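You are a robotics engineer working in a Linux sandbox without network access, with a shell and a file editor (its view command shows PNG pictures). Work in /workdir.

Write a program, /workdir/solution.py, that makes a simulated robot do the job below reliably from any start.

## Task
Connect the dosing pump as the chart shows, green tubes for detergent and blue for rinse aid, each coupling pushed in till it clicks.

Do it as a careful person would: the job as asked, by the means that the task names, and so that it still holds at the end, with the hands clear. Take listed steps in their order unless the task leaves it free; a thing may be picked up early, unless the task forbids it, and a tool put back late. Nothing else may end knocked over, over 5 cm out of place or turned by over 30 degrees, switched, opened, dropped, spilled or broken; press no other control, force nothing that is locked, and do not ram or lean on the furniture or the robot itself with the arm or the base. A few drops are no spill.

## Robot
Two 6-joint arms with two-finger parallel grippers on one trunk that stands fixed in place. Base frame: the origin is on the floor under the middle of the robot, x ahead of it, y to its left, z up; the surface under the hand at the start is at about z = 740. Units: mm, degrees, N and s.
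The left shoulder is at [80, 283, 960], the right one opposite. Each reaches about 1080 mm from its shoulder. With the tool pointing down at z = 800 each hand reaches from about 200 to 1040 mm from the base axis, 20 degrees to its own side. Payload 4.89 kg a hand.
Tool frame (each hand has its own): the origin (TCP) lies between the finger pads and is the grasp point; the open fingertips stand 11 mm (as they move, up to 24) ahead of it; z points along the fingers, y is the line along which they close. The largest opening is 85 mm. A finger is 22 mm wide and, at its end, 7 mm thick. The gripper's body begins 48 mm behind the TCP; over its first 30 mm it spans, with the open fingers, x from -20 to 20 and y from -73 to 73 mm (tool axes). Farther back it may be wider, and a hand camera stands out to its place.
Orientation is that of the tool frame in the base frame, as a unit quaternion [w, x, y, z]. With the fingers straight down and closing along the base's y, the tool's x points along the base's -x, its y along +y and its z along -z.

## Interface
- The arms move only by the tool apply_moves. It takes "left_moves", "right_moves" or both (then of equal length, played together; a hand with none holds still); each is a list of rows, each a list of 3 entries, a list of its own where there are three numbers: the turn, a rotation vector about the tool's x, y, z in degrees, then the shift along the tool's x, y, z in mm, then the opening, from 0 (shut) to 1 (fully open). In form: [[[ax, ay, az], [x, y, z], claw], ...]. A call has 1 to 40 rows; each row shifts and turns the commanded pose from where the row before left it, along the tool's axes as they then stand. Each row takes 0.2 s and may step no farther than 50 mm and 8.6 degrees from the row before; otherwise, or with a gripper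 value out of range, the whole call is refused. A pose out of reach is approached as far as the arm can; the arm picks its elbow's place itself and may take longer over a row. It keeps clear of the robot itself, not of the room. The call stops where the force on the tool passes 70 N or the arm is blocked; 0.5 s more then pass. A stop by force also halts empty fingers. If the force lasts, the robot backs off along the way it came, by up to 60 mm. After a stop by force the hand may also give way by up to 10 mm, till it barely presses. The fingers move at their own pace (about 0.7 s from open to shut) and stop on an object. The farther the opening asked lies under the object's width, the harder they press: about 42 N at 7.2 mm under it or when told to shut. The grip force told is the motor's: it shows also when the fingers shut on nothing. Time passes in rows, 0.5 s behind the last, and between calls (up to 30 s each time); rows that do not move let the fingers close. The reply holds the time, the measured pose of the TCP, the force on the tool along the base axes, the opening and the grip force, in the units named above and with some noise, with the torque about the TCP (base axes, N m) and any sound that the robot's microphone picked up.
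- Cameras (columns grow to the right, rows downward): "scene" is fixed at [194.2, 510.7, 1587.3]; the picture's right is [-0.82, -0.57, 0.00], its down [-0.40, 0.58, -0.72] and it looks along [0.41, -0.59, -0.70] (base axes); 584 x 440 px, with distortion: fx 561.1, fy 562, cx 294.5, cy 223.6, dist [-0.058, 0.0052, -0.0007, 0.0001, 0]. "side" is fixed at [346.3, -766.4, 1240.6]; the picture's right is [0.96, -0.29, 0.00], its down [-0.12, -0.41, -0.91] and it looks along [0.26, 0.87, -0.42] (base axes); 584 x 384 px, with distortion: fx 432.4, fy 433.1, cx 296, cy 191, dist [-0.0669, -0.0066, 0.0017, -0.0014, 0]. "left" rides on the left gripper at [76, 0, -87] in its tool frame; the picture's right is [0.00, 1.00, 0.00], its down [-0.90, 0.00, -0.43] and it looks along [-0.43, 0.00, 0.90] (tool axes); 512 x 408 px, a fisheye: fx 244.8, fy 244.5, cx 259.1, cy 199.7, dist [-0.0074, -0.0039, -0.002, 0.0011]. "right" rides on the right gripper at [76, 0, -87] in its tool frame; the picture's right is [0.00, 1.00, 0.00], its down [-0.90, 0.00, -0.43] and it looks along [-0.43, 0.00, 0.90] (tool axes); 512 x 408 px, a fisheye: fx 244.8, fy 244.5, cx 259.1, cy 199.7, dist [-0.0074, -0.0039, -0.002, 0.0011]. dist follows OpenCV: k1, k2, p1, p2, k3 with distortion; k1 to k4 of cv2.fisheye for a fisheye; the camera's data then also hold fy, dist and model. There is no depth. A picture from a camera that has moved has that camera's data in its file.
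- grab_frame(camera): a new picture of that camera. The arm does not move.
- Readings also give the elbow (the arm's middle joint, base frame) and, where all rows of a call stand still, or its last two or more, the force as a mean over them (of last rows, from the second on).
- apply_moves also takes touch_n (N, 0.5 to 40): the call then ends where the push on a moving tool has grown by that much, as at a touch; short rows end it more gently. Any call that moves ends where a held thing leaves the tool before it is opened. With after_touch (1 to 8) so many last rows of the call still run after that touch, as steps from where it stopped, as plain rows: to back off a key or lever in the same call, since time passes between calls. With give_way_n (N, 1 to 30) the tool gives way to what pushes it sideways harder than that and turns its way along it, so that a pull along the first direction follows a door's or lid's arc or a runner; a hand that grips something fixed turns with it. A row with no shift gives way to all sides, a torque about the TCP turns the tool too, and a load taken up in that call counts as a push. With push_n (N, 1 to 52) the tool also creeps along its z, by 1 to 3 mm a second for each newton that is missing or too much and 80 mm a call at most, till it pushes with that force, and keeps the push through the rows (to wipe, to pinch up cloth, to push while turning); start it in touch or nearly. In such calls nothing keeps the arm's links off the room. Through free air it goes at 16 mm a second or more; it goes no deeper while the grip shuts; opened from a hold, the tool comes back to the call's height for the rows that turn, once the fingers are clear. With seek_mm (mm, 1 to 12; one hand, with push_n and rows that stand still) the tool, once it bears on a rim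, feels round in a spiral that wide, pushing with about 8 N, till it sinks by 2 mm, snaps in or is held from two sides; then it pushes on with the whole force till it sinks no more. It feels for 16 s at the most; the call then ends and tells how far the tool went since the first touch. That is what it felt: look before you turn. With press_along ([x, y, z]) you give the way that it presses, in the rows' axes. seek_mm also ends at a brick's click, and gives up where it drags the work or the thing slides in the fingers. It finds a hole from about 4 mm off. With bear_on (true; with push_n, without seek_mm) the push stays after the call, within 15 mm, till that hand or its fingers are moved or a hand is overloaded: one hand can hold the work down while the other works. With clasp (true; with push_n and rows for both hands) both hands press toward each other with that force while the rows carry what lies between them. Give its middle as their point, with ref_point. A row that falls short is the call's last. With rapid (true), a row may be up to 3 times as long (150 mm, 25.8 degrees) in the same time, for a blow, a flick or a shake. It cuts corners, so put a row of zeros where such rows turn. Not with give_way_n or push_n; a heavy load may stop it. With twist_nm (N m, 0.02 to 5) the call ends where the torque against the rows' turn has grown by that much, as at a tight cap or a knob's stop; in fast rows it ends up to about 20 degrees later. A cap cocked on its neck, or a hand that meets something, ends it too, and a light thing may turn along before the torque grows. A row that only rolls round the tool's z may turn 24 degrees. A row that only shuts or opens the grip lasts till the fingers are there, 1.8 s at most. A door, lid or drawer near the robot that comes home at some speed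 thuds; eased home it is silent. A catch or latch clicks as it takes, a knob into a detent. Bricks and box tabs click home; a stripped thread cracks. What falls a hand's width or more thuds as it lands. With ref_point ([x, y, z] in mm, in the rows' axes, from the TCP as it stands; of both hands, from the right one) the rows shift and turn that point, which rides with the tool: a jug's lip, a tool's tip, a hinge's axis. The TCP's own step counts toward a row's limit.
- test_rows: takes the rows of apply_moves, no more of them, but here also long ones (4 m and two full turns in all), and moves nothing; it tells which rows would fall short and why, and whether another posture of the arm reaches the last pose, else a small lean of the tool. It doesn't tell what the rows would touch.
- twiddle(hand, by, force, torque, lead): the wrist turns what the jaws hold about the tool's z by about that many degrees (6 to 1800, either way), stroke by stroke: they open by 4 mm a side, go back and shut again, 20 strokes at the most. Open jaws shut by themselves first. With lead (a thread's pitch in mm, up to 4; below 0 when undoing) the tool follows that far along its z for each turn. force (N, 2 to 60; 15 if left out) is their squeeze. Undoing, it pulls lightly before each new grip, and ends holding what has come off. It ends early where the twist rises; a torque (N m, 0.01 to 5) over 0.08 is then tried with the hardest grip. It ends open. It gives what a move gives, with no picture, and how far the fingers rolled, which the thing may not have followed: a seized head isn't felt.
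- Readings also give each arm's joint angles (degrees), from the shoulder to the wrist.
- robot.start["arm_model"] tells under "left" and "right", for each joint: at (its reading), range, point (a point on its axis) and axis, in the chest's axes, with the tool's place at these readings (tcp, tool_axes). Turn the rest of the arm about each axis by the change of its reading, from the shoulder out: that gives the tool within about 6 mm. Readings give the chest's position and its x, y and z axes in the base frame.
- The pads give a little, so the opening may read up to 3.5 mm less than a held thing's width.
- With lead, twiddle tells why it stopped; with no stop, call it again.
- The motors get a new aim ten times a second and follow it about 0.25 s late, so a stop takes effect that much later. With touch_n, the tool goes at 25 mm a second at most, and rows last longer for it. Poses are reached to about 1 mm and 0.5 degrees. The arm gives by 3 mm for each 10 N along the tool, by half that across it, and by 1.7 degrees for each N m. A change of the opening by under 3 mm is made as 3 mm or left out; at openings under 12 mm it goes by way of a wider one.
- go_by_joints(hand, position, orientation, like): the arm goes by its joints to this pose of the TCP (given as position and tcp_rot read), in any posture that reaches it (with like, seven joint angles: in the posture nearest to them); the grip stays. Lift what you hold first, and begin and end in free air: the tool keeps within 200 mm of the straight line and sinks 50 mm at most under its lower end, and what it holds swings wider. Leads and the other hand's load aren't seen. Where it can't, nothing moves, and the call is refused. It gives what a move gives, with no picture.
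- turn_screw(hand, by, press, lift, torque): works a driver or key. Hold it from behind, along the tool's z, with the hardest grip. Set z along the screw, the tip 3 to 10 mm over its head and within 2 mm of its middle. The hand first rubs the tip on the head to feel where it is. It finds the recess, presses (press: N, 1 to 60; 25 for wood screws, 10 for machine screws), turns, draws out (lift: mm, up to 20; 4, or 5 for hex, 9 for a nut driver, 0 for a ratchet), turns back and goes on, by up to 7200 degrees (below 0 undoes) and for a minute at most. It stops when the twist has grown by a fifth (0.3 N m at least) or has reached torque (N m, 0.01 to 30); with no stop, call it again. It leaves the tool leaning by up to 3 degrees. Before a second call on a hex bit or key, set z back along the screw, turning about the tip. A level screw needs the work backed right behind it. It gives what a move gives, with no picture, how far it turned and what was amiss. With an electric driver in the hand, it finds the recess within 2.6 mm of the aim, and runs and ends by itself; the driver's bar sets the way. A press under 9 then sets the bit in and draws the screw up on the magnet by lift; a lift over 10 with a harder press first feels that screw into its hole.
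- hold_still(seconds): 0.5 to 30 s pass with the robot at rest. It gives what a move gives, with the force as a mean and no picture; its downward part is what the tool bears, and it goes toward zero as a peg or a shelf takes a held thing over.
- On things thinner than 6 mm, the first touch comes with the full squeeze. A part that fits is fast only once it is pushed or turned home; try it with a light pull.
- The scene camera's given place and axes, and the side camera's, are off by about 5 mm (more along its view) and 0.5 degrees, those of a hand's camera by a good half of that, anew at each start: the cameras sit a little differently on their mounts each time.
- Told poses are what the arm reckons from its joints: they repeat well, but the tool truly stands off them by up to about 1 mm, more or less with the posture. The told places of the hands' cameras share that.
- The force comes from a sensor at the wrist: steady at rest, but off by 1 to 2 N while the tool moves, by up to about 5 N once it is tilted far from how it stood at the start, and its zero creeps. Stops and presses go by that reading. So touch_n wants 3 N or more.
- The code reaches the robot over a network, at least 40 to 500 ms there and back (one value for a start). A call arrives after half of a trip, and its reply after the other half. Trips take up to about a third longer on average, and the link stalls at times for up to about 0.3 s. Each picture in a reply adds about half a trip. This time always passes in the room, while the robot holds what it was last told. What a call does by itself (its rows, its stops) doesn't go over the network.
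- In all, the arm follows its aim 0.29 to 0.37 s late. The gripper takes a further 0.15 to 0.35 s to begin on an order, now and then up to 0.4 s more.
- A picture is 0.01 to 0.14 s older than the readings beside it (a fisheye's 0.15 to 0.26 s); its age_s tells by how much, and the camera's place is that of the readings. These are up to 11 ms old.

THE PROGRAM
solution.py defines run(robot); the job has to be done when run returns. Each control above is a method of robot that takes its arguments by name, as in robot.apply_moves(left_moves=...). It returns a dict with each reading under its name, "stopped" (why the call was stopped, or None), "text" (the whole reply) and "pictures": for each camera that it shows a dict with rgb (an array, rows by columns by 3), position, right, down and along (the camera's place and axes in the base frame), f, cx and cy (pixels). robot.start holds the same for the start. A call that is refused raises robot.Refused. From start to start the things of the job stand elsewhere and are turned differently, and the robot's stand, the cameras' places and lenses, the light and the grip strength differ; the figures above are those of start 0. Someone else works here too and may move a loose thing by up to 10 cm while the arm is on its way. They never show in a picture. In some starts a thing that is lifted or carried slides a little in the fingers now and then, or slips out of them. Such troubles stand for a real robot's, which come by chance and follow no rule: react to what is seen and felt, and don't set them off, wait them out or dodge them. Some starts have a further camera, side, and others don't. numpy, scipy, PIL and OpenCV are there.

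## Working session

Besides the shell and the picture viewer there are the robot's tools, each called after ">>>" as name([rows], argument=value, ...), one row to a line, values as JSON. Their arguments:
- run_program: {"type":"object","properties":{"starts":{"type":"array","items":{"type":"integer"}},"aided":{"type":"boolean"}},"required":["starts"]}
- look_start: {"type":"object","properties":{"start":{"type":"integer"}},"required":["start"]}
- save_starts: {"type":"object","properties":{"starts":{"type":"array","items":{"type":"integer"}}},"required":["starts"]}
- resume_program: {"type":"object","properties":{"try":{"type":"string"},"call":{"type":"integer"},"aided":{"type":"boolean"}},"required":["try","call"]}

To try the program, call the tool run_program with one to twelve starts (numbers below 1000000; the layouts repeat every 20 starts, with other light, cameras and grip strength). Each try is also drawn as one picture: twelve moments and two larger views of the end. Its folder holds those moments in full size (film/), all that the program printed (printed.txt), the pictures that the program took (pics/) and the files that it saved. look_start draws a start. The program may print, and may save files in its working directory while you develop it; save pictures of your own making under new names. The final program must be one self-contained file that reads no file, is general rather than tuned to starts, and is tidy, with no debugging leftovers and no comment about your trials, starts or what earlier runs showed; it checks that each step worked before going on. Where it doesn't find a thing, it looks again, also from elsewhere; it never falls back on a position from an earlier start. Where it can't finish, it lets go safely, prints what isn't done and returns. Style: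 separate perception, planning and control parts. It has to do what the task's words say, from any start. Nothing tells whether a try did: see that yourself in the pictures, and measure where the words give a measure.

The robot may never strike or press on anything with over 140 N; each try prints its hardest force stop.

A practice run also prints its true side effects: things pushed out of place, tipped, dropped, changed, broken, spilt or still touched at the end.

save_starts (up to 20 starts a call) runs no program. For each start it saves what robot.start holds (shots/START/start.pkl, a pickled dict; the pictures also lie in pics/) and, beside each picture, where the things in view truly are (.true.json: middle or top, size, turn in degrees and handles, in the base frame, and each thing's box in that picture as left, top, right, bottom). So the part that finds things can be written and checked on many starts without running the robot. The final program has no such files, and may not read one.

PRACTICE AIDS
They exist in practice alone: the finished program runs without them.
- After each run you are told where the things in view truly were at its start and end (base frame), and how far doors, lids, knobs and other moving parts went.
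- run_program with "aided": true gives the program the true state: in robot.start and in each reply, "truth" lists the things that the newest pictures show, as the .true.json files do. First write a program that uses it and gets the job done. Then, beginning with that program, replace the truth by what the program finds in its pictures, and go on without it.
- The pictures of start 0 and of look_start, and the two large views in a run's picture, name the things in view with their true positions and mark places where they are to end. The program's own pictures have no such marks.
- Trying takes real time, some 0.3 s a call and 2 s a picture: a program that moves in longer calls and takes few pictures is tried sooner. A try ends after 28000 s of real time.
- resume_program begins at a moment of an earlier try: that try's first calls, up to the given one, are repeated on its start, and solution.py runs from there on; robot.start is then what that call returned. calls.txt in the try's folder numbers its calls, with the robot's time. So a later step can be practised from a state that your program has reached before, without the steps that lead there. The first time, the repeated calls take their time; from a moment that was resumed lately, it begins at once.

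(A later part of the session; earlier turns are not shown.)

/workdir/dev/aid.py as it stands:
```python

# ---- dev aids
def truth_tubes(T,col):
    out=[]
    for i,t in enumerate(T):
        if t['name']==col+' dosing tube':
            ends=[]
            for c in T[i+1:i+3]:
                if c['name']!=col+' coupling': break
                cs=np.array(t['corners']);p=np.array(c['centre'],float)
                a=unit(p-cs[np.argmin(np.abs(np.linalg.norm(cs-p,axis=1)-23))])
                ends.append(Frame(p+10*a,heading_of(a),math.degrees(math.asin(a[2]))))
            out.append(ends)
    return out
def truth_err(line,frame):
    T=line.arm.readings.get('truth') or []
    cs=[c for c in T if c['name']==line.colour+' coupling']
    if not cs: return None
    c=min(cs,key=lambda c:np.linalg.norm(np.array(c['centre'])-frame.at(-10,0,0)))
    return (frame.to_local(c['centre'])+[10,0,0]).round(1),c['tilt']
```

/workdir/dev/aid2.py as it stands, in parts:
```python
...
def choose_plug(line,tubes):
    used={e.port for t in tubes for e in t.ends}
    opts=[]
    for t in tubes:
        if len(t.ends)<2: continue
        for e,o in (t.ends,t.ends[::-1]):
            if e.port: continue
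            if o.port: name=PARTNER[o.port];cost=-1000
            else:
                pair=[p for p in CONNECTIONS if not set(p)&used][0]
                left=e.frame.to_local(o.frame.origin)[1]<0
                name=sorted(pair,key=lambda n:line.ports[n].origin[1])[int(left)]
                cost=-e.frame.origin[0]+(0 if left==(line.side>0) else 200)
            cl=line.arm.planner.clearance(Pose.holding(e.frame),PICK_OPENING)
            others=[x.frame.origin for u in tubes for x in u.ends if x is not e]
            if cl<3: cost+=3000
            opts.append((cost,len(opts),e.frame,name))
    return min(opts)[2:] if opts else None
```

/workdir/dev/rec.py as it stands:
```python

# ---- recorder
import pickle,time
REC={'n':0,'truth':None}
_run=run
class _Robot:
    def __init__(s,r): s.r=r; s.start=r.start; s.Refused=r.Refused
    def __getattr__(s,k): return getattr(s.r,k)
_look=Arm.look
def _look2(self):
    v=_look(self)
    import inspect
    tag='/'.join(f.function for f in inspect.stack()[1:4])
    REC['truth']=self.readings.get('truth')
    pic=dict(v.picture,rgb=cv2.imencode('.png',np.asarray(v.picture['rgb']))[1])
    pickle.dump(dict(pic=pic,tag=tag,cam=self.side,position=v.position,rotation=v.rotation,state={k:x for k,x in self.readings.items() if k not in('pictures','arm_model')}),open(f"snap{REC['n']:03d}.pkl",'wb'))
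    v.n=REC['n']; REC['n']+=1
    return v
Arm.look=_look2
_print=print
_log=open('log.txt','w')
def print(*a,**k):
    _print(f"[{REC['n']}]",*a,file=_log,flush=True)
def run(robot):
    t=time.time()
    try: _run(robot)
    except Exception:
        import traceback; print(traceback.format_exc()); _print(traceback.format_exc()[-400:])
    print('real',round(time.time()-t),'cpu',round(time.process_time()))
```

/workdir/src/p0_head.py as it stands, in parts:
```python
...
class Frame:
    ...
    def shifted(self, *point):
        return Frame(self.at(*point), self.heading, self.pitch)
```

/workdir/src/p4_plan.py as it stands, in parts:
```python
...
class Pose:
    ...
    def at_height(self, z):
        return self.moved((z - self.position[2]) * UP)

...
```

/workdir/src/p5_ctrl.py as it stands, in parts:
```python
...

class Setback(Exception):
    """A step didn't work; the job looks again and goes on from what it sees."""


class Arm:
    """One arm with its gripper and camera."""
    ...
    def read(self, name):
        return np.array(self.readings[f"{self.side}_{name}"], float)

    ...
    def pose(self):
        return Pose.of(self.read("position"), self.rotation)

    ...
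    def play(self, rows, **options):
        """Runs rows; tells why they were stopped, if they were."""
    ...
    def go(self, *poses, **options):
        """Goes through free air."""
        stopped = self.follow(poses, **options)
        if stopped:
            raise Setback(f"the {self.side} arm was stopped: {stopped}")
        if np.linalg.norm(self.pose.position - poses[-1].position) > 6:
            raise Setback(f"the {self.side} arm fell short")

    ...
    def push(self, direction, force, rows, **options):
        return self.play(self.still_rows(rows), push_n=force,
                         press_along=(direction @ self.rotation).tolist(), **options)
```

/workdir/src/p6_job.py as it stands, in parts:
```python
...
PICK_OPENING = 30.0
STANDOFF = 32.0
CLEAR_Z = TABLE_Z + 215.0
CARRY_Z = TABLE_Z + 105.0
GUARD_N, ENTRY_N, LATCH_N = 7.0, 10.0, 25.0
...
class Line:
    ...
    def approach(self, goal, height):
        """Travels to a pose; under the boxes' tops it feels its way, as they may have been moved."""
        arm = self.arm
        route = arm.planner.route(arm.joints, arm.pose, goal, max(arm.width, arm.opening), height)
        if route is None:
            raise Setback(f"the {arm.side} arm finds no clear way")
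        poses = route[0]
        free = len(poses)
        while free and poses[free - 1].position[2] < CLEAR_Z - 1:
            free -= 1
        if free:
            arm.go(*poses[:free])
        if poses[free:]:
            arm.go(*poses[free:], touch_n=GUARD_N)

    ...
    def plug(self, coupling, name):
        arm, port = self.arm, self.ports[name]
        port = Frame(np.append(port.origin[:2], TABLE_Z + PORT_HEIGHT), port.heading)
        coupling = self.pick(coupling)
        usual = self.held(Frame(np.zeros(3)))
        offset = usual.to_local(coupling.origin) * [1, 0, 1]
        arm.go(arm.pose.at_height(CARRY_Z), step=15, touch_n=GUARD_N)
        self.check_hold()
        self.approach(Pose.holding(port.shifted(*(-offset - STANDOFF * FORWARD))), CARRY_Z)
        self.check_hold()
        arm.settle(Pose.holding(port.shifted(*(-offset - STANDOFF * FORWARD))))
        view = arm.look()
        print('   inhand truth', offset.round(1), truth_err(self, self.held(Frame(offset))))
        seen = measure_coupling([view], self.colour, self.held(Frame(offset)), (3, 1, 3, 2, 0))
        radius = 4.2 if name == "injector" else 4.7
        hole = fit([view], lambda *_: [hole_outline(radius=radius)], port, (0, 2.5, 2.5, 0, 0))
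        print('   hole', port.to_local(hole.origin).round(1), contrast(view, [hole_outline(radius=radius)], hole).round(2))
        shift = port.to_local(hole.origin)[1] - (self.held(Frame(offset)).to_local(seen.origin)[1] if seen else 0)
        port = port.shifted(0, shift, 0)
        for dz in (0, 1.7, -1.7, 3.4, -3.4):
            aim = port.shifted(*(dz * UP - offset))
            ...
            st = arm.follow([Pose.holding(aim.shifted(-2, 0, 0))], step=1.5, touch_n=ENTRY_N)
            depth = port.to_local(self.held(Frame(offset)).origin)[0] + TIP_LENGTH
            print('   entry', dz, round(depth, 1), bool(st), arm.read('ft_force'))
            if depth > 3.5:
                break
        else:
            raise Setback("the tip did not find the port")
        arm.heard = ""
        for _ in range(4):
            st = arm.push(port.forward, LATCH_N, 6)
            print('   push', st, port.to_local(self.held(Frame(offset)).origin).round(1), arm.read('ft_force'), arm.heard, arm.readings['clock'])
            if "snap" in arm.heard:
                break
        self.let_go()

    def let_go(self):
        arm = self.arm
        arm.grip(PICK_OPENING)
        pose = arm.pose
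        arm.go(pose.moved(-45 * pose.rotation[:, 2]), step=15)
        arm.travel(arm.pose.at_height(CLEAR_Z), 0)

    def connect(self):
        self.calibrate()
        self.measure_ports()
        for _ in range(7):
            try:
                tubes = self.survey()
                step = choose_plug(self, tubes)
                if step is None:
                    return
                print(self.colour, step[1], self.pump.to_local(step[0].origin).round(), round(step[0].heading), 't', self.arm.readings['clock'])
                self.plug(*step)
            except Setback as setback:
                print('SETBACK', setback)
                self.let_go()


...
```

View /workdir/view/a.png

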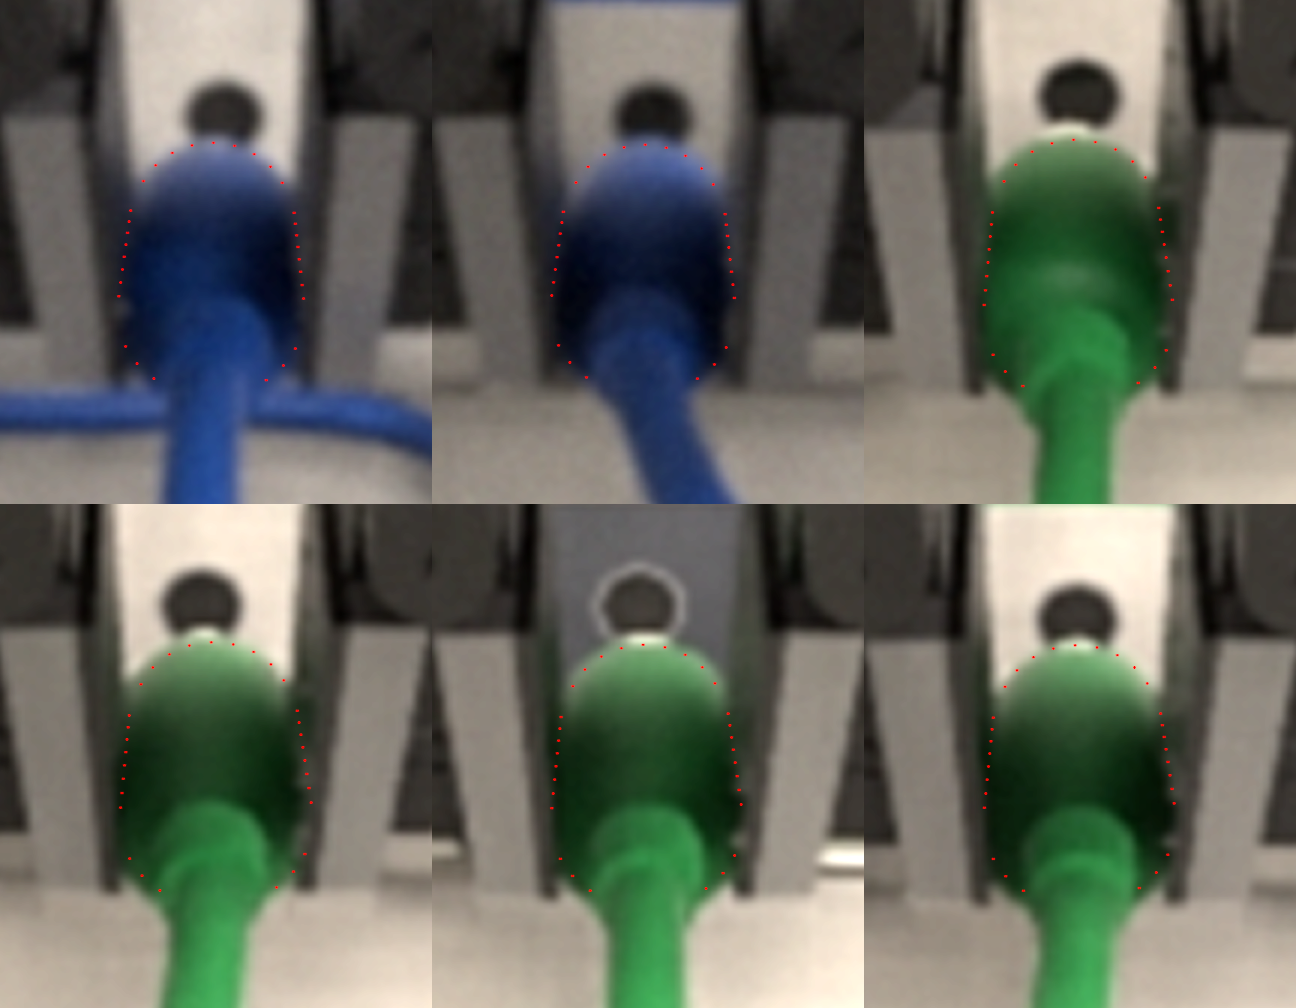

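```bash
cd /workdir; python3 - <<'E'
s=open('src/p6_job.py').read()
s=s.replace("STANDOFF = 32.0","STANDOFF = 42.0")
s=s.replace("for _ in range(4):\n            st = arm.push(port.forward, LATCH_N, 6)","for _ in range(8):\n            st = arm.push(port.forward, LATCH_N, 7)")
s=s.replace("""                break
        self.let_go()
""","""                break
        arm.ease_off(port.forward)
        print('   eased', arm.read('ft_force'), truth_err(self, port.shifted(0,0,0)))
        self.let_go()
""")
s=s.replace("for _ in range(7):\n            try:","self.failed = []\n        for _ in range(8):\n            try:")
s=s.replace("                self.plug(*step)\n","                self.failed.append(step[0].origin)\n                self.plug(*step)\n                self.failed.pop()\n")
s=s.replace("arm.go(*poses[free:], touch_n=GUARD_N)","arm.go(*poses[free:], step=18, turn=6)")
s=s.replace("arm.go(arm.pose.at_height(CARRY_Z), step=15, touch_n=GUARD_N)","arm.go(arm.pose.at_height(CARRY_Z), step=15)")
s=s.replace("        print('   inhand truth'","        print('   inhand truth', arm.width").replace("arm.width, offset","arm.width, offset")
open('src/p6_job.py','w').write(s)
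s=open('src/p5_ctrl.py').read()
s+='''
    def ease_off(self, direction):
        """Takes back what the arm has given under a push, so that it won't spring on when freed."""
        load = -self.read("ft_force") @ direction
        if load > 3:
            back = -GIVE_PER_NEWTON * (load - 1) * direction @ self.rotation
            self.play([[[0, 0, 0], back.tolist(), self.opening / FULL_OPENING]])
'''
s=s.replace('class Setback','GIVE_PER_NEWTON = 0.33\n\n\nclass Setback')
open('src/p5_ctrl.py','w').write(s)
s=open('dev/aid2.py').read()
s=s.replace("            if cl<3: cost+=3000\n","            if cl<3 or any(np.linalg.norm(f-e.frame.origin)<5 for f in line.failed): print('   skip',e.frame.origin.round(),round(cl)); continue\n")
open('dev/aid2.py','w').write(s)
s=open('dev/rec.py').read()
s=s.replace("_print=print","""_play=Arm.play
_mv=open('moves.txt','w')
def _play2(self,rows,**o):
    st=_play(self,rows,**o);p=self.pose
    _print(f"[{REC['n']}] t={self.readings['clock']} {self.side} n={len(rows)} {({k:v for k,v in o.items() if k!='press_along'})} p={p.position.round(1)} h={p.heading:.1f} tilt={p.tilt:.1f} F={self.read('ft_force')} w={self.width} stop={st} {[l for l in self.readings['text'].splitlines() if 'heard' in l]}",file=_mv,flush=True)
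    return st
Arm.play=_play2
_print=print""")
open('dev/rec.py','w').write(s)
E
grep -n "inhand" src/p6_job.py; cat src/p*.py dev/aid.py dev/aid2.py dev/rec.py > solution.py; python3 -c "import ast;ast.parse(open('solution.py').read())"
```

```text
177:        print('   inhand truth', arm.width, offset.round(1), truth_err(self, self.held(Frame(offset))))
```

>>> run_program(starts=[0,3,4,6,7,8,12,13,14,15,17,18], aided=true)

```text
start 0: the program ran to its end; ended at 371 s after 253 calls; force stops 0; side effects: none; picture: runs/010_start0/film.png
truly, at the start (base frame, mm): green dosing tube middle [613.0, 172.0, 744.0]; green coupling middle [558.0, 55.0, 748.0], turned -179.0 degrees; green coupling middle [609.0, 43.0, 748.0], turned -130.0 degrees; green dosing tube middle [638.0, 283.0, 745.0]; green coupling middle [601.0, 172.0, 748.0], turned -3.0 degrees; green coupling middle [648.0, 150.0, 748.0], turned -44.0 degrees; blue dosing tube middle [545.0, -279.0, 744.0]; blue coupling middle [464.0, -178.0, 748.0], turned -134.0 degrees; blue coupling middle [510.0, -154.0, 748.0], turned -119.0 degrees; blue dosing tube middle [591.0, -160.0, 744.0]; blue coupling middle [513.0, -56.0, 748.0], turned -136.0 degrees; blue coupling middle [561.0, -34.0, 748.0], turned -121.0 degrees; detergent box middle [706.0, 389.0, 825.0], turned -74.0 degrees; rinse aid box middle [711.0, -305.0, 825.0], turned -86.0 degrees
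truly, at the end (base frame, mm): green dosing tube middle [609.0, 245.0, 772.0]; green coupling middle [680.0, 115.0, 780.0], turned -99.0 degrees; green coupling middle [671.0, 384.0, 780.0], turned -68.0 degrees; green dosing tube middle [617.0, 155.0, 756.0]; green coupling middle [675.0, 63.0, 780.0], turned 83.0 degrees; green coupling middle [680.0, 59.0, 748.0], turned -174.0 degrees; blue dosing tube middle [556.0, -112.0, 762.0]; blue coupling middle [680.0, -54.0, 780.0], turned -86.0 degrees; blue coupling middle [680.0, -170.0, 780.0], turned -175.0 degrees; blue dosing tube middle [583.0, -153.0, 761.0]; blue coupling middle [680.0, -2.0, 780.0], turned 157.0 degrees; blue coupling middle [680.0, -304.0, 780.0], turned -149.0 degrees; detergent box middle [734.0, 402.0, 825.0], turned -74.0 degrees; rinse aid box middle [745.0, -302.0, 825.0], turned -88.0 degrees; steel baffle middle [665.0, -534.0, 749.0], turned -90.0 degrees; steel baffle middle [665.0, -596.0, 749.0], turned -90.0 degrees

start 3: the program ran to its end; ended at 351 s after 224 calls; force stops 0; side effects: none; picture: runs/010_start3/film.png
truly, at the start (base frame, mm): green dosing tube middle [511.0, 71.0, 744.0]; green coupling middle [449.0, -38.0, 748.0], turned -174.0 degrees; green coupling middle [496.0, -61.0, 748.0], turned -49.0 degrees; green dosing tube middle [598.0, 121.0, 744.0]; green coupling middle [529.0, 11.0, 748.0], turned 169.0 degrees; green coupling middle [577.0, -7.0, 748.0], turned -139.0 degrees; blue dosing tube middle [482.0, -419.0, 744.0]; blue coupling middle [474.0, -289.0, 748.0], turned -169.0 degrees; blue coupling middle [526.0, -297.0, 748.0], turned -155.0 degrees; blue dosing tube middle [634.0, -227.0, 744.0]; blue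 coupling middle [554.0, -132.0, 748.0], turned -107.0 degrees; blue coupling middle [595.0, -101.0, 748.0], turned -98.0 degrees; detergent box middle [691.0, 285.0, 825.0], turned -82.0 degrees; rinse aid box middle [730.0, -412.0, 825.0], turned -97.0 degrees
truly, at the end (base frame, mm): green dosing tube middle [560.0, 36.0, 763.0]; green coupling middle [680.0, -38.0, 780.0], turned 87.0 degrees; green coupling middle [680.0, 130.0, 780.0], turned -68.0 degrees; green dosing tube middle [550.0, 133.0, 761.0]; green coupling middle [680.0, 14.0, 780.0], turned 88.0 degrees; green coupling middle [635.0, 278.0, 780.0], turned 31.0 degrees; blue dosing tube middle [576.0, -248.0, 761.0]; blue coupling middle [680.0, -102.0, 780.0], turned 88.0 degrees; blue coupling middle [669.0, -404.0, 780.0], turned -135.0 degrees; blue dosing tube middle [560.0, -155.0, 753.0]; blue coupling middle [680.0, -154.0, 780.0], turned -111.0 degrees; blue coupling middle [671.0, -103.0, 748.0], turned -46.0 degrees; detergent box middle [699.0, 287.0, 825.0], turned -82.0 degrees; rinse aid box middle [733.0, -413.0, 825.0], turned -97.0 degrees; steel baffle middle [665.0, -634.0, 749.0], turned -90.0 degrees; steel baffle middle [665.0, -696.0, 749.0], turned -90.0 degrees

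start 4: the program ran to its end; ended at 221 s after 128 calls; force stops 0; side effects: none; picture: runs/010_start4/film.png
truly, at the start (base frame, mm): green dosing tube middle [434.0, 185.0, 744.0]; green coupling middle [462.0, 76.0, 748.0], turned -163.0 degrees; green coupling middle [513.0, 79.0, 748.0], turned -52.0 degrees; green dosing tube middle [478.0, 330.0, 744.0]; green coupling middle [451.0, 203.0, 748.0], turned -116.0 degrees; green coupling middle [503.0, 202.0, 748.0], turned -117.0 degrees; blue dosing tube middle [395.0, -273.0, 744.0]; blue coupling middle [377.0, -145.0, 748.0], turned -164.0 degrees; blue coupling middle [429.0, -148.0, 748.0], turned -174.0 degrees; blue dosing tube middle [452.0, -148.0, 744.0]; blue coupling middle [415.0, -20.0, 748.0], turned -109.0 degrees; blue coupling middle [465.0, -32.0, 748.0], turned -165.0 degrees; rinse aid box middle [617.0, -281.0, 825.0], turned -101.0 degrees; detergent box middle [639.0, 383.0, 825.0], turned -87.0 degrees; tube chart middle [852.0, 61.0, 873.0], turned -90.0 degrees; steel baffle middle [565.0, -534.0, 749.0], turned -90.0 degrees
truly, at the end (base frame, mm): green dosing tube middle [434.0, 185.0, 744.0]; green coupling middle [462.0, 76.0, 748.0], turned -163.0 degrees; green coupling middle [513.0, 79.0, 748.0], turned -52.0 degrees; green dosing tube middle [478.0, 330.0, 744.0]; green coupling middle [451.0, 203.0, 748.0], turned -116.0 degrees; green coupling middle [503.0, 202.0, 748.0], turned -117.0 degrees; blue dosing tube middle [316.0, -259.0, 743.0]; blue coupling middle [380.0, -148.0, 748.0], turned 138.0 degrees; blue coupling middle [392.0, -161.0, 748.0], turned 159.0 degrees; blue dosing tube middle [474.0, -141.0, 766.0]; blue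 coupling middle [580.0, -2.0, 780.0], turned 155.0 degrees; blue coupling middle [574.0, -274.0, 780.0], turned 134.0 degrees; rinse aid box middle [638.0, -285.0, 825.0], turned -100.0 degrees; detergent box middle [639.0, 383.0, 825.0], turned -87.0 degrees; steel baffle middle [565.0, -534.0, 749.0], turned -90.0 degrees
~~~~~~~~~~~~~~~~~~~~~~^^
  File "solution.py", line 985, in connect
    self.let_go()
    ~~~~~~~~~~~^^
  File "solution.py", line 966, in let_go
    arm.go(pose.moved(-45 * pose.rotation[:, 2]), step=15)
    ~~~~~~^^^^^^^^^^^^^^^^^^^^^^^^^^^^^^^^^^^^^^^^^^^^^^^^
  File "solution.py", line 727, in go
    raise Setback(f"the {self.side} arm fell short")
<run_path>.Setback: the right arm fell short

start 6: the program ran to its end; ended at 253 s after 182 calls; force stops 0; side effects: none; picture: runs/010_start6/film.png
truly, at the start (base frame, mm): green dosing tube middle [636.0, 102.0, 744.0]; green coupling middle [619.0, 4.0, 748.0], turned 153.0 degrees; green coupling middle [662.0, -24.0, 748.0], turned -59.0 degrees; green dosing tube middle [627.0, 261.0, 744.0]; green coupling middle [655.0, 135.0, 748.0], turned -155.0 degrees; green coupling middle [703.0, 156.0, 748.0], turned -91.0 degrees; blue dosing tube middle [498.0, -303.0, 744.0]; blue coupling middle [475.0, -176.0, 748.0], turned -162.0 degrees; blue coupling middle [527.0, -177.0, 748.0], turned -148.0 degrees; blue dosing tube middle [584.0, -225.0, 744.0]; blue coupling middle [521.0, -111.0, 748.0], turned -143.0 degrees; blue coupling middle [571.0, -96.0, 748.0], turned -129.0 degrees; detergent box middle [791.0, 271.0, 825.0], turned -88.0 degrees; rinse aid box middle [757.0, -415.0, 825.0], turned -104.0 degrees
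truly, at the end (base frame, mm): green dosing tube middle [657.0, -32.0, 744.0]; green coupling middle [678.0, -132.0, 748.0], turned -140.0 degrees; green coupling middle [729.0, -135.0, 748.0], turned -81.0 degrees; green dosing tube middle [620.0, 140.0, 762.0]; green coupling middle [730.0, 15.0, 780.0], turned -118.0 degrees; green coupling middle [730.0, 268.0, 780.0], turned -77.0 degrees; blue dosing tube middle [517.0, -276.0, 728.0]; blue coupling middle [398.0, -278.0, 565.0], turned 91.0 degrees; blue coupling middle [730.0, -270.0, 779.0], turned 90.0 degrees; blue dosing tube middle [628.0, -248.0, 761.0]; blue coupling middle [730.0, -102.0, 780.0], turned 166.0 degrees; blue coupling middle [722.0, -408.0, 780.0], turned 174.0 degrees; rinse aid box middle [785.0, -424.0, 825.0], turned -103.0 degrees; detergent box middle [794.0, 271.0, 825.0], turned -88.0 degrees; steel baffle middle [715.0, -634.0, 749.0], turned -90.0 degrees; steel baffle middle [715.0, -696.0, 749.0], turned -90.0 degrees

start 7: the program ran to its end; ended at 248 s after 149 calls; force stops 0; side effects: none; picture: runs/010_start7/film.png
truly, at the start (base frame, mm): green dosing tube middle [536.0, 180.0, 751.0]; green coupling middle [447.0, 85.0, 748.0], turned 178.0 degrees; green coupling middle [493.0, 61.0, 748.0], turned -28.0 degrees; green dosing tube middle [512.0, 286.0, 744.0]; green coupling middle [535.0, 159.0, 748.0], turned -122.0 degrees; green coupling middle [584.0, 178.0, 748.0], turned 19.0 degrees; blue dosing tube middle [459.0, -151.0, 744.0]; blue coupling middle [486.0, -25.0, 748.0], turned 176.0 degrees; blue coupling middle [534.0, -46.0, 748.0], turned -170.0 degrees; blue dosing tube middle [545.0, -268.0, 744.0]; blue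 coupling middle [563.0, -139.0, 748.0], turned 180.0 degrees; blue coupling middle [612.0, -157.0, 748.0], turned -166.0 degrees; rinse aid box middle [704.0, -306.0, 825.0], turned -86.0 degrees; detergent box middle [702.0, 333.0, 825.0], turned -84.0 degrees; steel baffle middle [665.0, -534.0, 749.0], turned -90.0 degrees; steel baffle middle [665.0, -596.0, 749.0], turned -90.0 degrees
truly, at the end (base frame, mm): green dosing tube middle [536.0, 180.0, 751.0]; green coupling middle [447.0, 85.0, 748.0], turned 178.0 degrees; green coupling middle [493.0, 61.0, 748.0], turned -28.0 degrees; green dosing tube middle [512.0, 286.0, 744.0]; green coupling middle [535.0, 159.0, 748.0], turned -122.0 degrees; green coupling middle [584.0, 178.0, 748.0], turned 19.0 degrees; blue dosing tube middle [582.0, -138.0, 778.0]; blue coupling middle [678.0, -3.0, 780.0], turned 97.0 degrees; blue coupling middle [670.0, -288.0, 779.0], turned -164.0 degrees; blue dosing tube middle [551.0, -132.0, 752.0]; blue coupling middle [667.0, -52.0, 748.0], turned 121.0 degrees; blue coupling middle [680.0, -170.0, 780.0], turned -155.0 degrees; rinse aid box middle [742.0, -296.0, 825.0], turned -95.0 degrees; detergent box middle [702.0, 333.0, 825.0], turned -84.0 degrees; tube chart middle [973.0, 16.0, 873.0], turned -90.0 degrees
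    ~~~~~~~~~~~^^
  File "solution.py", line 967, in let_go
    arm.travel(arm.pose.at_height(CLEAR_Z), 0)
    ~~~~~~~~~~^^^^^^^^^^^^^^^^^^^^^^^^^^^^^^^^
  File "solution.py", line 739, in travel
    self.go(*route[0], **options)
    ~~~~~~~^^^^^^^^^^^^^^^^^^^^^^
  File "solution.py", line 727, in go
    raise Setback(f"the {self.side} arm fell short")
<run_path>.Setback: the right arm fell short

start 8: the program ran to its end; ended at 285 s after 203 calls; force stops 0; side effects: none; picture: runs/010_start8/film.png
truly, at the start (base frame, mm): green dosing tube middle [340.0, 406.0, 744.0]; green coupling middle [351.0, 276.0, 748.0], turned -150.0 degrees; green coupling middle [401.0, 291.0, 748.0], turned 6.0 degrees; green dosing tube middle [434.0, 249.0, 744.0]; green coupling middle [441.0, 116.0, 748.0], turned -129.0 degrees; green coupling middle [486.0, 142.0, 748.0], turned -32.0 degrees; blue dosing tube middle [416.0, -106.0, 744.0]; blue coupling middle [404.0, 23.0, 748.0], turned -167.0 degrees; blue coupling middle [456.0, 17.0, 748.0], turned -153.0 degrees; blue dosing tube middle [518.0, -178.0, 744.0]; blue coupling middle [501.0, -50.0, 748.0], turned -164.0 degrees; blue coupling middle [553.0, -53.0, 748.0], turned -150.0 degrees; detergent box middle [624.0, 410.0, 825.0], turned -90.0 degrees; rinse aid box middle [607.0, -254.0, 825.0], turned -104.0 degrees; tube chart middle [846.0, 32.0, 873.0], turned -96.0 degrees
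truly, at the end (base frame, mm): green dosing tube middle [300.0, 398.0, 741.0]; green coupling middle [350.0, 277.0, 748.0], turned 31.0 degrees; green coupling middle [390.0, 307.0, 748.0], turned 34.0 degrees; green dosing tube middle [470.0, 296.0, 769.0]; green coupling middle [580.0, 164.0, 780.0], turned -106.0 degrees; green coupling middle [582.0, 410.0, 780.0], turned 82.0 degrees; blue dosing tube middle [474.0, -92.0, 765.0]; blue coupling middle [580.0, 48.0, 780.0], turned 97.0 degrees; blue coupling middle [573.0, -247.0, 780.0], turned 151.0 degrees; blue dosing tube middle [456.0, -41.0, 751.0]; blue coupling middle [575.0, -4.0, 779.0], turned -172.0 degrees; blue coupling middle [569.0, 3.0, 748.0], turned 152.0 degrees; rinse aid box middle [635.0, -262.0, 825.0], turned -103.0 degrees; detergent box middle [646.0, 410.0, 825.0], turned -90.0 degrees; steel baffle middle [565.0, -484.0, 749.0], turned -90.0 degrees; steel baffle middle [565.0, -546.0, 749.0], turned -90.0 degrees

start 12: the program ran to its end; ended at 396 s after 241 calls; force stops 0; side effects: none; picture: runs/010_start12/film.png
truly, at the start (base frame, mm): green dosing tube middle [374.0, 324.0, 744.0]; green coupling middle [398.0, 197.0, 748.0], turned 46.0 degrees; green coupling middle [446.0, 216.0, 748.0], turned 5.0 degrees; green dosing tube middle [574.0, 256.0, 744.0]; green coupling middle [522.0, 137.0, 748.0], turned -179.0 degrees; green coupling middle [573.0, 126.0, 748.0], turned -141.0 degrees; blue dosing tube middle [448.0, -343.0, 745.0]; blue coupling middle [435.0, -215.0, 748.0], turned 83.0 degrees; blue coupling middle [486.0, -219.0, 748.0], turned -29.0 degrees; blue dosing tube middle [443.0, -204.0, 744.0]; blue coupling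 middle [465.0, -77.0, 748.0], turned 180.0 degrees; blue coupling middle [513.0, -96.0, 748.0], turned 175.0 degrees; rinse aid box middle [646.0, -281.0, 825.0], turned -95.0 degrees; detergent box middle [681.0, 369.0, 825.0], turned -77.0 degrees; tube chart middle [875.0, 125.0, 873.0], turned -88.0 degrees; steel baffle middle [615.0, -534.0, 749.0], turned -90.0 degrees
truly, at the end (base frame, mm): green dosing tube middle [514.0, 226.0, 762.0]; green coupling middle [630.0, 114.0, 780.0], turned 24.0 degrees; green coupling middle [623.0, 355.0, 780.0], turned 33.0 degrees; green dosing tube middle [574.0, 256.0, 744.0]; green coupling middle [521.0, 137.0, 748.0], turned -174.0 degrees; green coupling middle [573.0, 126.0, 748.0], turned -141.0 degrees; blue dosing tube middle [506.0, -115.0, 762.0]; blue coupling middle [630.0, -54.0, 780.0], turned 90.0 degrees; blue coupling middle [630.0, -170.0, 780.0], turned 123.0 degrees; blue dosing tube middle [524.0, -138.0, 766.0]; blue coupling middle [630.0, -2.0, 780.0], turned -99.0 degrees; blue coupling middle [629.0, -280.0, 780.0], turned 25.0 degrees; detergent box middle [685.0, 370.0, 825.0], turned -77.0 degrees; rinse aid box middle [693.0, -284.0, 825.0], turned -94.0 degrees; steel baffle middle [615.0, -534.0, 749.0], turned -90.0 degrees; steel baffle middle [615.0, -596.0, 749.0], turned -90.0 degrees

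start 13: the program ran to its end; ended at 358 s after 243 calls; force stops 0; side effects: none; picture: runs/010_start13/film.png
truly, at the start (base frame, mm): green dosing tube middle [632.0, 108.0, 744.0]; green coupling middle [640.0, -5.0, 748.0], turned -174.0 degrees; green coupling middle [692.0, -11.0, 748.0], turned -39.0 degrees; green dosing tube middle [690.0, 271.0, 744.0]; green coupling middle [650.0, 158.0, 748.0], turned 173.0 degrees; green coupling middle [697.0, 138.0, 748.0], turned -59.0 degrees; blue dosing tube middle [564.0, -339.0, 744.0]; blue coupling middle [515.0, -220.0, 748.0], turned -148.0 degrees; blue coupling middle [557.0, -212.0, 748.0], turned 106.0 degrees; blue dosing tube middle [595.0, -243.0, 745.0]; blue coupling middle [572.0, -117.0, 748.0], turned -176.0 degrees; blue coupling middle [609.0, -116.0, 748.0], turned -79.0 degrees; rinse aid box middle [752.0, -340.0, 825.0], turned -103.0 degrees; detergent box middle [773.0, 301.0, 825.0], turned -93.0 degrees; steel baffle middle [715.0, -584.0, 749.0], turned -90.0 degrees
truly, at the end (base frame, mm): green dosing tube middle [606.0, 307.0, 752.0]; green coupling middle [726.0, 301.0, 780.0], turned 62.0 degrees; green coupling middle [662.0, 208.0, 748.0], turned -26.0 degrees; green dosing tube middle [692.0, 270.0, 744.0]; green coupling middle [652.0, 157.0, 748.0], turned 161.0 degrees; green coupling middle [697.0, 138.0, 748.0], turned -72.0 degrees; blue dosing tube middle [604.0, -164.0, 761.0]; blue coupling middle [730.0, -104.0, 780.0], turned -135.0 degrees; blue coupling middle [725.0, -220.0, 779.0], turned 171.0 degrees; blue dosing tube middle [621.0, -185.0, 765.0]; blue coupling middle [730.0, -52.0, 780.0], turned 96.0 degrees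; blue coupling middle [723.0, -333.0, 780.0], turned -153.0 degrees; rinse aid box middle [785.0, -348.0, 825.0], turned -103.0 degrees; detergent box middle [795.0, 299.0, 825.0], turned -91.0 degrees; steel baffle middle [715.0, -584.0, 749.0], turned -90.0 degrees; steel baffle middle [715.0, -646.0, 749.0], turned -90.0 degrees

start 14: the program ran to its end; ended at 218 s after 159 calls; force stops 0; side effects: none; picture: runs/010_start14/film.png
truly, at the start (base frame, mm): green dosing tube middle [515.0, 150.0, 744.0]; green coupling middle [530.0, 21.0, 748.0], turned -146.0 degrees; green coupling middle [579.0, 38.0, 748.0], turned -126.0 degrees; green dosing tube middle [678.0, 182.0, 771.0]; green coupling middle [585.0, 110.0, 749.0], turned -98.0 degrees; green coupling middle [605.0, 104.0, 748.0], turned -121.0 degrees; blue dosing tube middle [485.0, -202.0, 744.0]; blue coupling middle [449.0, -77.0, 748.0], turned -156.0 degrees; blue coupling middle [501.0, -73.0, 748.0], turned -142.0 degrees; blue dosing tube middle [576.0, -339.0, 744.0]; blue coupling middle [537.0, -216.0, 748.0], turned -155.0 degrees; blue coupling middle [589.0, -210.0, 748.0], turned -140.0 degrees; detergent box middle [692.0, 291.0, 825.0], turned -90.0 degrees; rinse aid box middle [678.0, -339.0, 825.0], turned -71.0 degrees; tube chart middle [890.0, 49.0, 873.0], turned -87.0 degrees
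truly, at the end (base frame, mm): green dosing tube middle [517.0, 178.0, 761.0]; green coupling middle [630.0, 64.0, 780.0], turned 0.0 degrees; green coupling middle [631.0, 291.0, 780.0], turned 67.0 degrees; green dosing tube middle [678.0, 182.0, 770.0]; green coupling middle [585.0, 110.0, 749.0], turned -101.0 degrees; green coupling middle [605.0, 104.0, 748.0], turned -118.0 degrees; blue dosing tube middle [534.0, -212.0, 763.0]; blue coupling middle [630.0, -52.0, 780.0], turned 122.0 degrees; blue coupling middle [620.0, -358.0, 780.0], turned -151.0 degrees; blue dosing tube middle [576.0, -339.0, 744.0]; blue coupling middle [537.0, -216.0, 748.0], turned -155.0 degrees; blue coupling middle [589.0, -210.0, 748.0], turned -140.0 degrees; rinse aid box middle [682.0, -337.0, 825.0], turned -71.0 degrees; detergent box middle [696.0, 291.0, 825.0], turned -90.0 degrees; steel baffle middle [615.0, -584.0, 749.0], turned -90.0 degrees

start 15: the program ran to its end; ended at 403 s after 239 calls; force stops 0; side effects: none; picture: runs/010_start15/film.png
truly, at the start (base frame, mm): green dosing tube middle [594.0, 315.0, 744.0]; green coupling middle [607.0, 190.0, 748.0], turned -127.0 degrees; green coupling middle [646.0, 195.0, 748.0], turned -119.0 degrees; green dosing tube middle [591.0, 220.0, 746.0]; green coupling middle [560.0, 94.0, 748.0], turned -178.0 degrees; green coupling middle [630.0, 93.0, 748.0], turned -173.0 degrees; blue dosing tube middle [624.0, -173.0, 745.0]; blue coupling middle [600.0, -69.0, 748.0], turned 103.0 degrees; blue coupling middle [644.0, -41.0, 748.0], turned -168.0 degrees; blue dosing tube middle [663.0, -264.0, 744.0]; blue coupling middle [619.0, -151.0, 748.0], turned -55.0 degrees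; blue coupling middle [667.0, -130.0, 748.0], turned -29.0 degrees; detergent box middle [734.0, 284.0, 825.0], turned -89.0 degrees; rinse aid box middle [748.0, -356.0, 825.0], turned -100.0 degrees
truly, at the end (base frame, mm): green dosing tube middle [585.0, 170.0, 753.0]; green coupling middle [658.0, 54.0, 748.0], turned 50.0 degrees; green coupling middle [730.0, 180.0, 780.0], turned -136.0 degrees; green dosing tube middle [615.0, 174.0, 764.0]; green coupling middle [729.0, 64.0, 779.0], turned -20.0 degrees; green coupling middle [732.0, 285.0, 780.0], turned -157.0 degrees; blue dosing tube middle [623.0, -118.0, 760.0]; blue coupling middle [730.0, -104.0, 780.0], turned 95.0 degrees; blue coupling middle [730.0, -220.0, 780.0], turned 108.0 degrees; blue dosing tube middle [550.0, -302.0, 753.0]; blue coupling middle [599.0, -168.0, 748.0], turned 163.0 degrees; blue coupling middle [703.0, -347.0, 780.0], turned 119.0 degrees; rinse aid box middle [767.0, -358.0, 825.0], turned -100.0 degrees; detergent box middle [796.0, 285.0, 825.0], turned -90.0 degrees; steel baffle middle [715.0, -584.0, 749.0], turned -90.0 degrees; steel baffle middle [715.0, -646.0, 749.0], turned -90.0 degrees

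start 17: the program ran to its end; ended at 205 s after 130 calls; force stops 0; side effects: none; picture: runs/010_start17/film.png
truly, at the start (base frame, mm): green dosing tube middle [611.0, 343.0, 744.0]; green coupling middle [550.0, 227.0, 748.0], turned -180.0 degrees; green coupling middle [601.0, 214.0, 748.0], turned -160.0 degrees; green dosing tube middle [679.0, 422.0, 764.0]; green coupling middle [684.0, 294.0, 750.0], turned -176.0 degrees; green coupling middle [756.0, 318.0, 748.0], turned -149.0 degrees; blue dosing tube middle [700.0, -53.0, 747.0]; blue coupling middle [655.0, 52.0, 748.0], turned 22.0 degrees; blue coupling middle [699.0, 79.0, 748.0], turned -120.0 degrees; blue dosing tube middle [703.0, -243.0, 744.0]; blue coupling middle [684.0, -116.0, 748.0], turned -104.0 degrees; blue coupling middle [736.0, -117.0, 748.0], turned -44.0 degrees; detergent box middle [786.0, 413.0, 825.0], turned -83.0 degrees; rinse aid box middle [801.0, -267.0, 825.0], turned -106.0 degrees
truly, at the end (base frame, mm): green dosing tube middle [644.0, 270.0, 762.0]; green coupling middle [780.0, 164.0, 780.0], turned -32.0 degrees; green coupling middle [730.0, 405.0, 780.0], turned 83.0 degrees; green dosing tube middle [703.0, 426.0, 745.0]; green coupling middle [695.0, 299.0, 748.0], turned 65.0 degrees; green coupling middle [756.0, 316.0, 750.0], turned 122.0 degrees; blue dosing tube middle [664.0, 64.0, 752.0]; blue coupling middle [780.0, 48.0, 780.0], turned -114.0 degrees; blue coupling middle [772.0, 72.0, 748.0], turned -4.0 degrees; blue dosing tube middle [703.0, -244.0, 744.0]; blue coupling middle [684.0, -117.0, 748.0], turned -144.0 degrees; blue coupling middle [736.0, -117.0, 748.0], turned -125.0 degrees; detergent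 box middle [794.0, 413.0, 825.0], turned -83.0 degrees; rinse aid box middle [801.0, -267.0, 825.0], turned -106.0 degrees; steel baffle middle [765.0, -484.0, 749.0], turned -90.0 degrees; steel baffle middle [765.0, -546.0, 749.0], turned -90.0 degrees

start 18: the program ran to its end; ended at 357 s after 238 calls; force stops 0; side effects: none; picture: runs/010_start18/film.png
truly, at the start (base frame, mm): green dosing tube middle [445.0, 101.0, 744.0]; green coupling middle [463.0, -28.0, 748.0], turned -147.0 degrees; green coupling middle [512.0, -10.0, 748.0], turned -109.0 degrees; green dosing tube middle [493.0, 224.0, 744.0]; green coupling middle [501.0, 95.0, 748.0], turned -152.0 degrees; green coupling middle [551.0, 108.0, 748.0], turned -114.0 degrees; blue dosing tube middle [405.0, -358.0, 746.0]; blue coupling middle [422.0, -229.0, 748.0], turned 55.0 degrees; blue coupling middle [472.0, -247.0, 748.0], turned -27.0 degrees; blue dosing tube middle [404.0, -266.0, 744.0]; blue coupling middle [439.0, -141.0, 748.0], turned 175.0 degrees; blue coupling middle [486.0, -165.0, 748.0], turned -165.0 degrees; detergent box middle [661.0, 256.0, 825.0], turned -61.0 degrees; rinse aid box middle [646.0, -416.0, 825.0], turned -94.0 degrees; steel baffle middle [615.0, -634.0, 749.0], turned -90.0 degrees
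truly, at the end (base frame, mm): green dosing tube middle [509.0, 46.0, 763.0]; green coupling middle [630.0, -38.0, 780.0], turned 15.0 degrees; green coupling middle [630.0, 130.0, 780.0], turned 27.0 degrees; green dosing tube middle [511.0, 108.0, 762.0]; green coupling middle [630.0, 14.0, 780.0], turned 89.0 degrees; green coupling middle [620.0, 233.0, 780.0], turned 71.0 degrees; blue dosing tube middle [428.0, -345.0, 744.0]; blue coupling middle [482.0, -228.0, 748.0], turned 56.0 degrees; blue coupling middle [496.0, -242.0, 748.0], turned -151.0 degrees; blue dosing tube middle [513.0, -249.0, 762.0]; blue coupling middle [630.0, -102.0, 780.0], turned -100.0 degrees; blue coupling middle [587.0, -411.0, 780.0], turned -113.0 degrees; rinse aid box middle [651.0, -416.0, 825.0], turned -94.0 degrees; detergent box middle [677.0, 265.0, 825.0], turned -61.0 degrees; steel baffle middle [615.0, -634.0, 749.0], turned -90.0 degrees; steel baffle middle [615.0, -696.0, 749.0], turned -90.0 degrees
```

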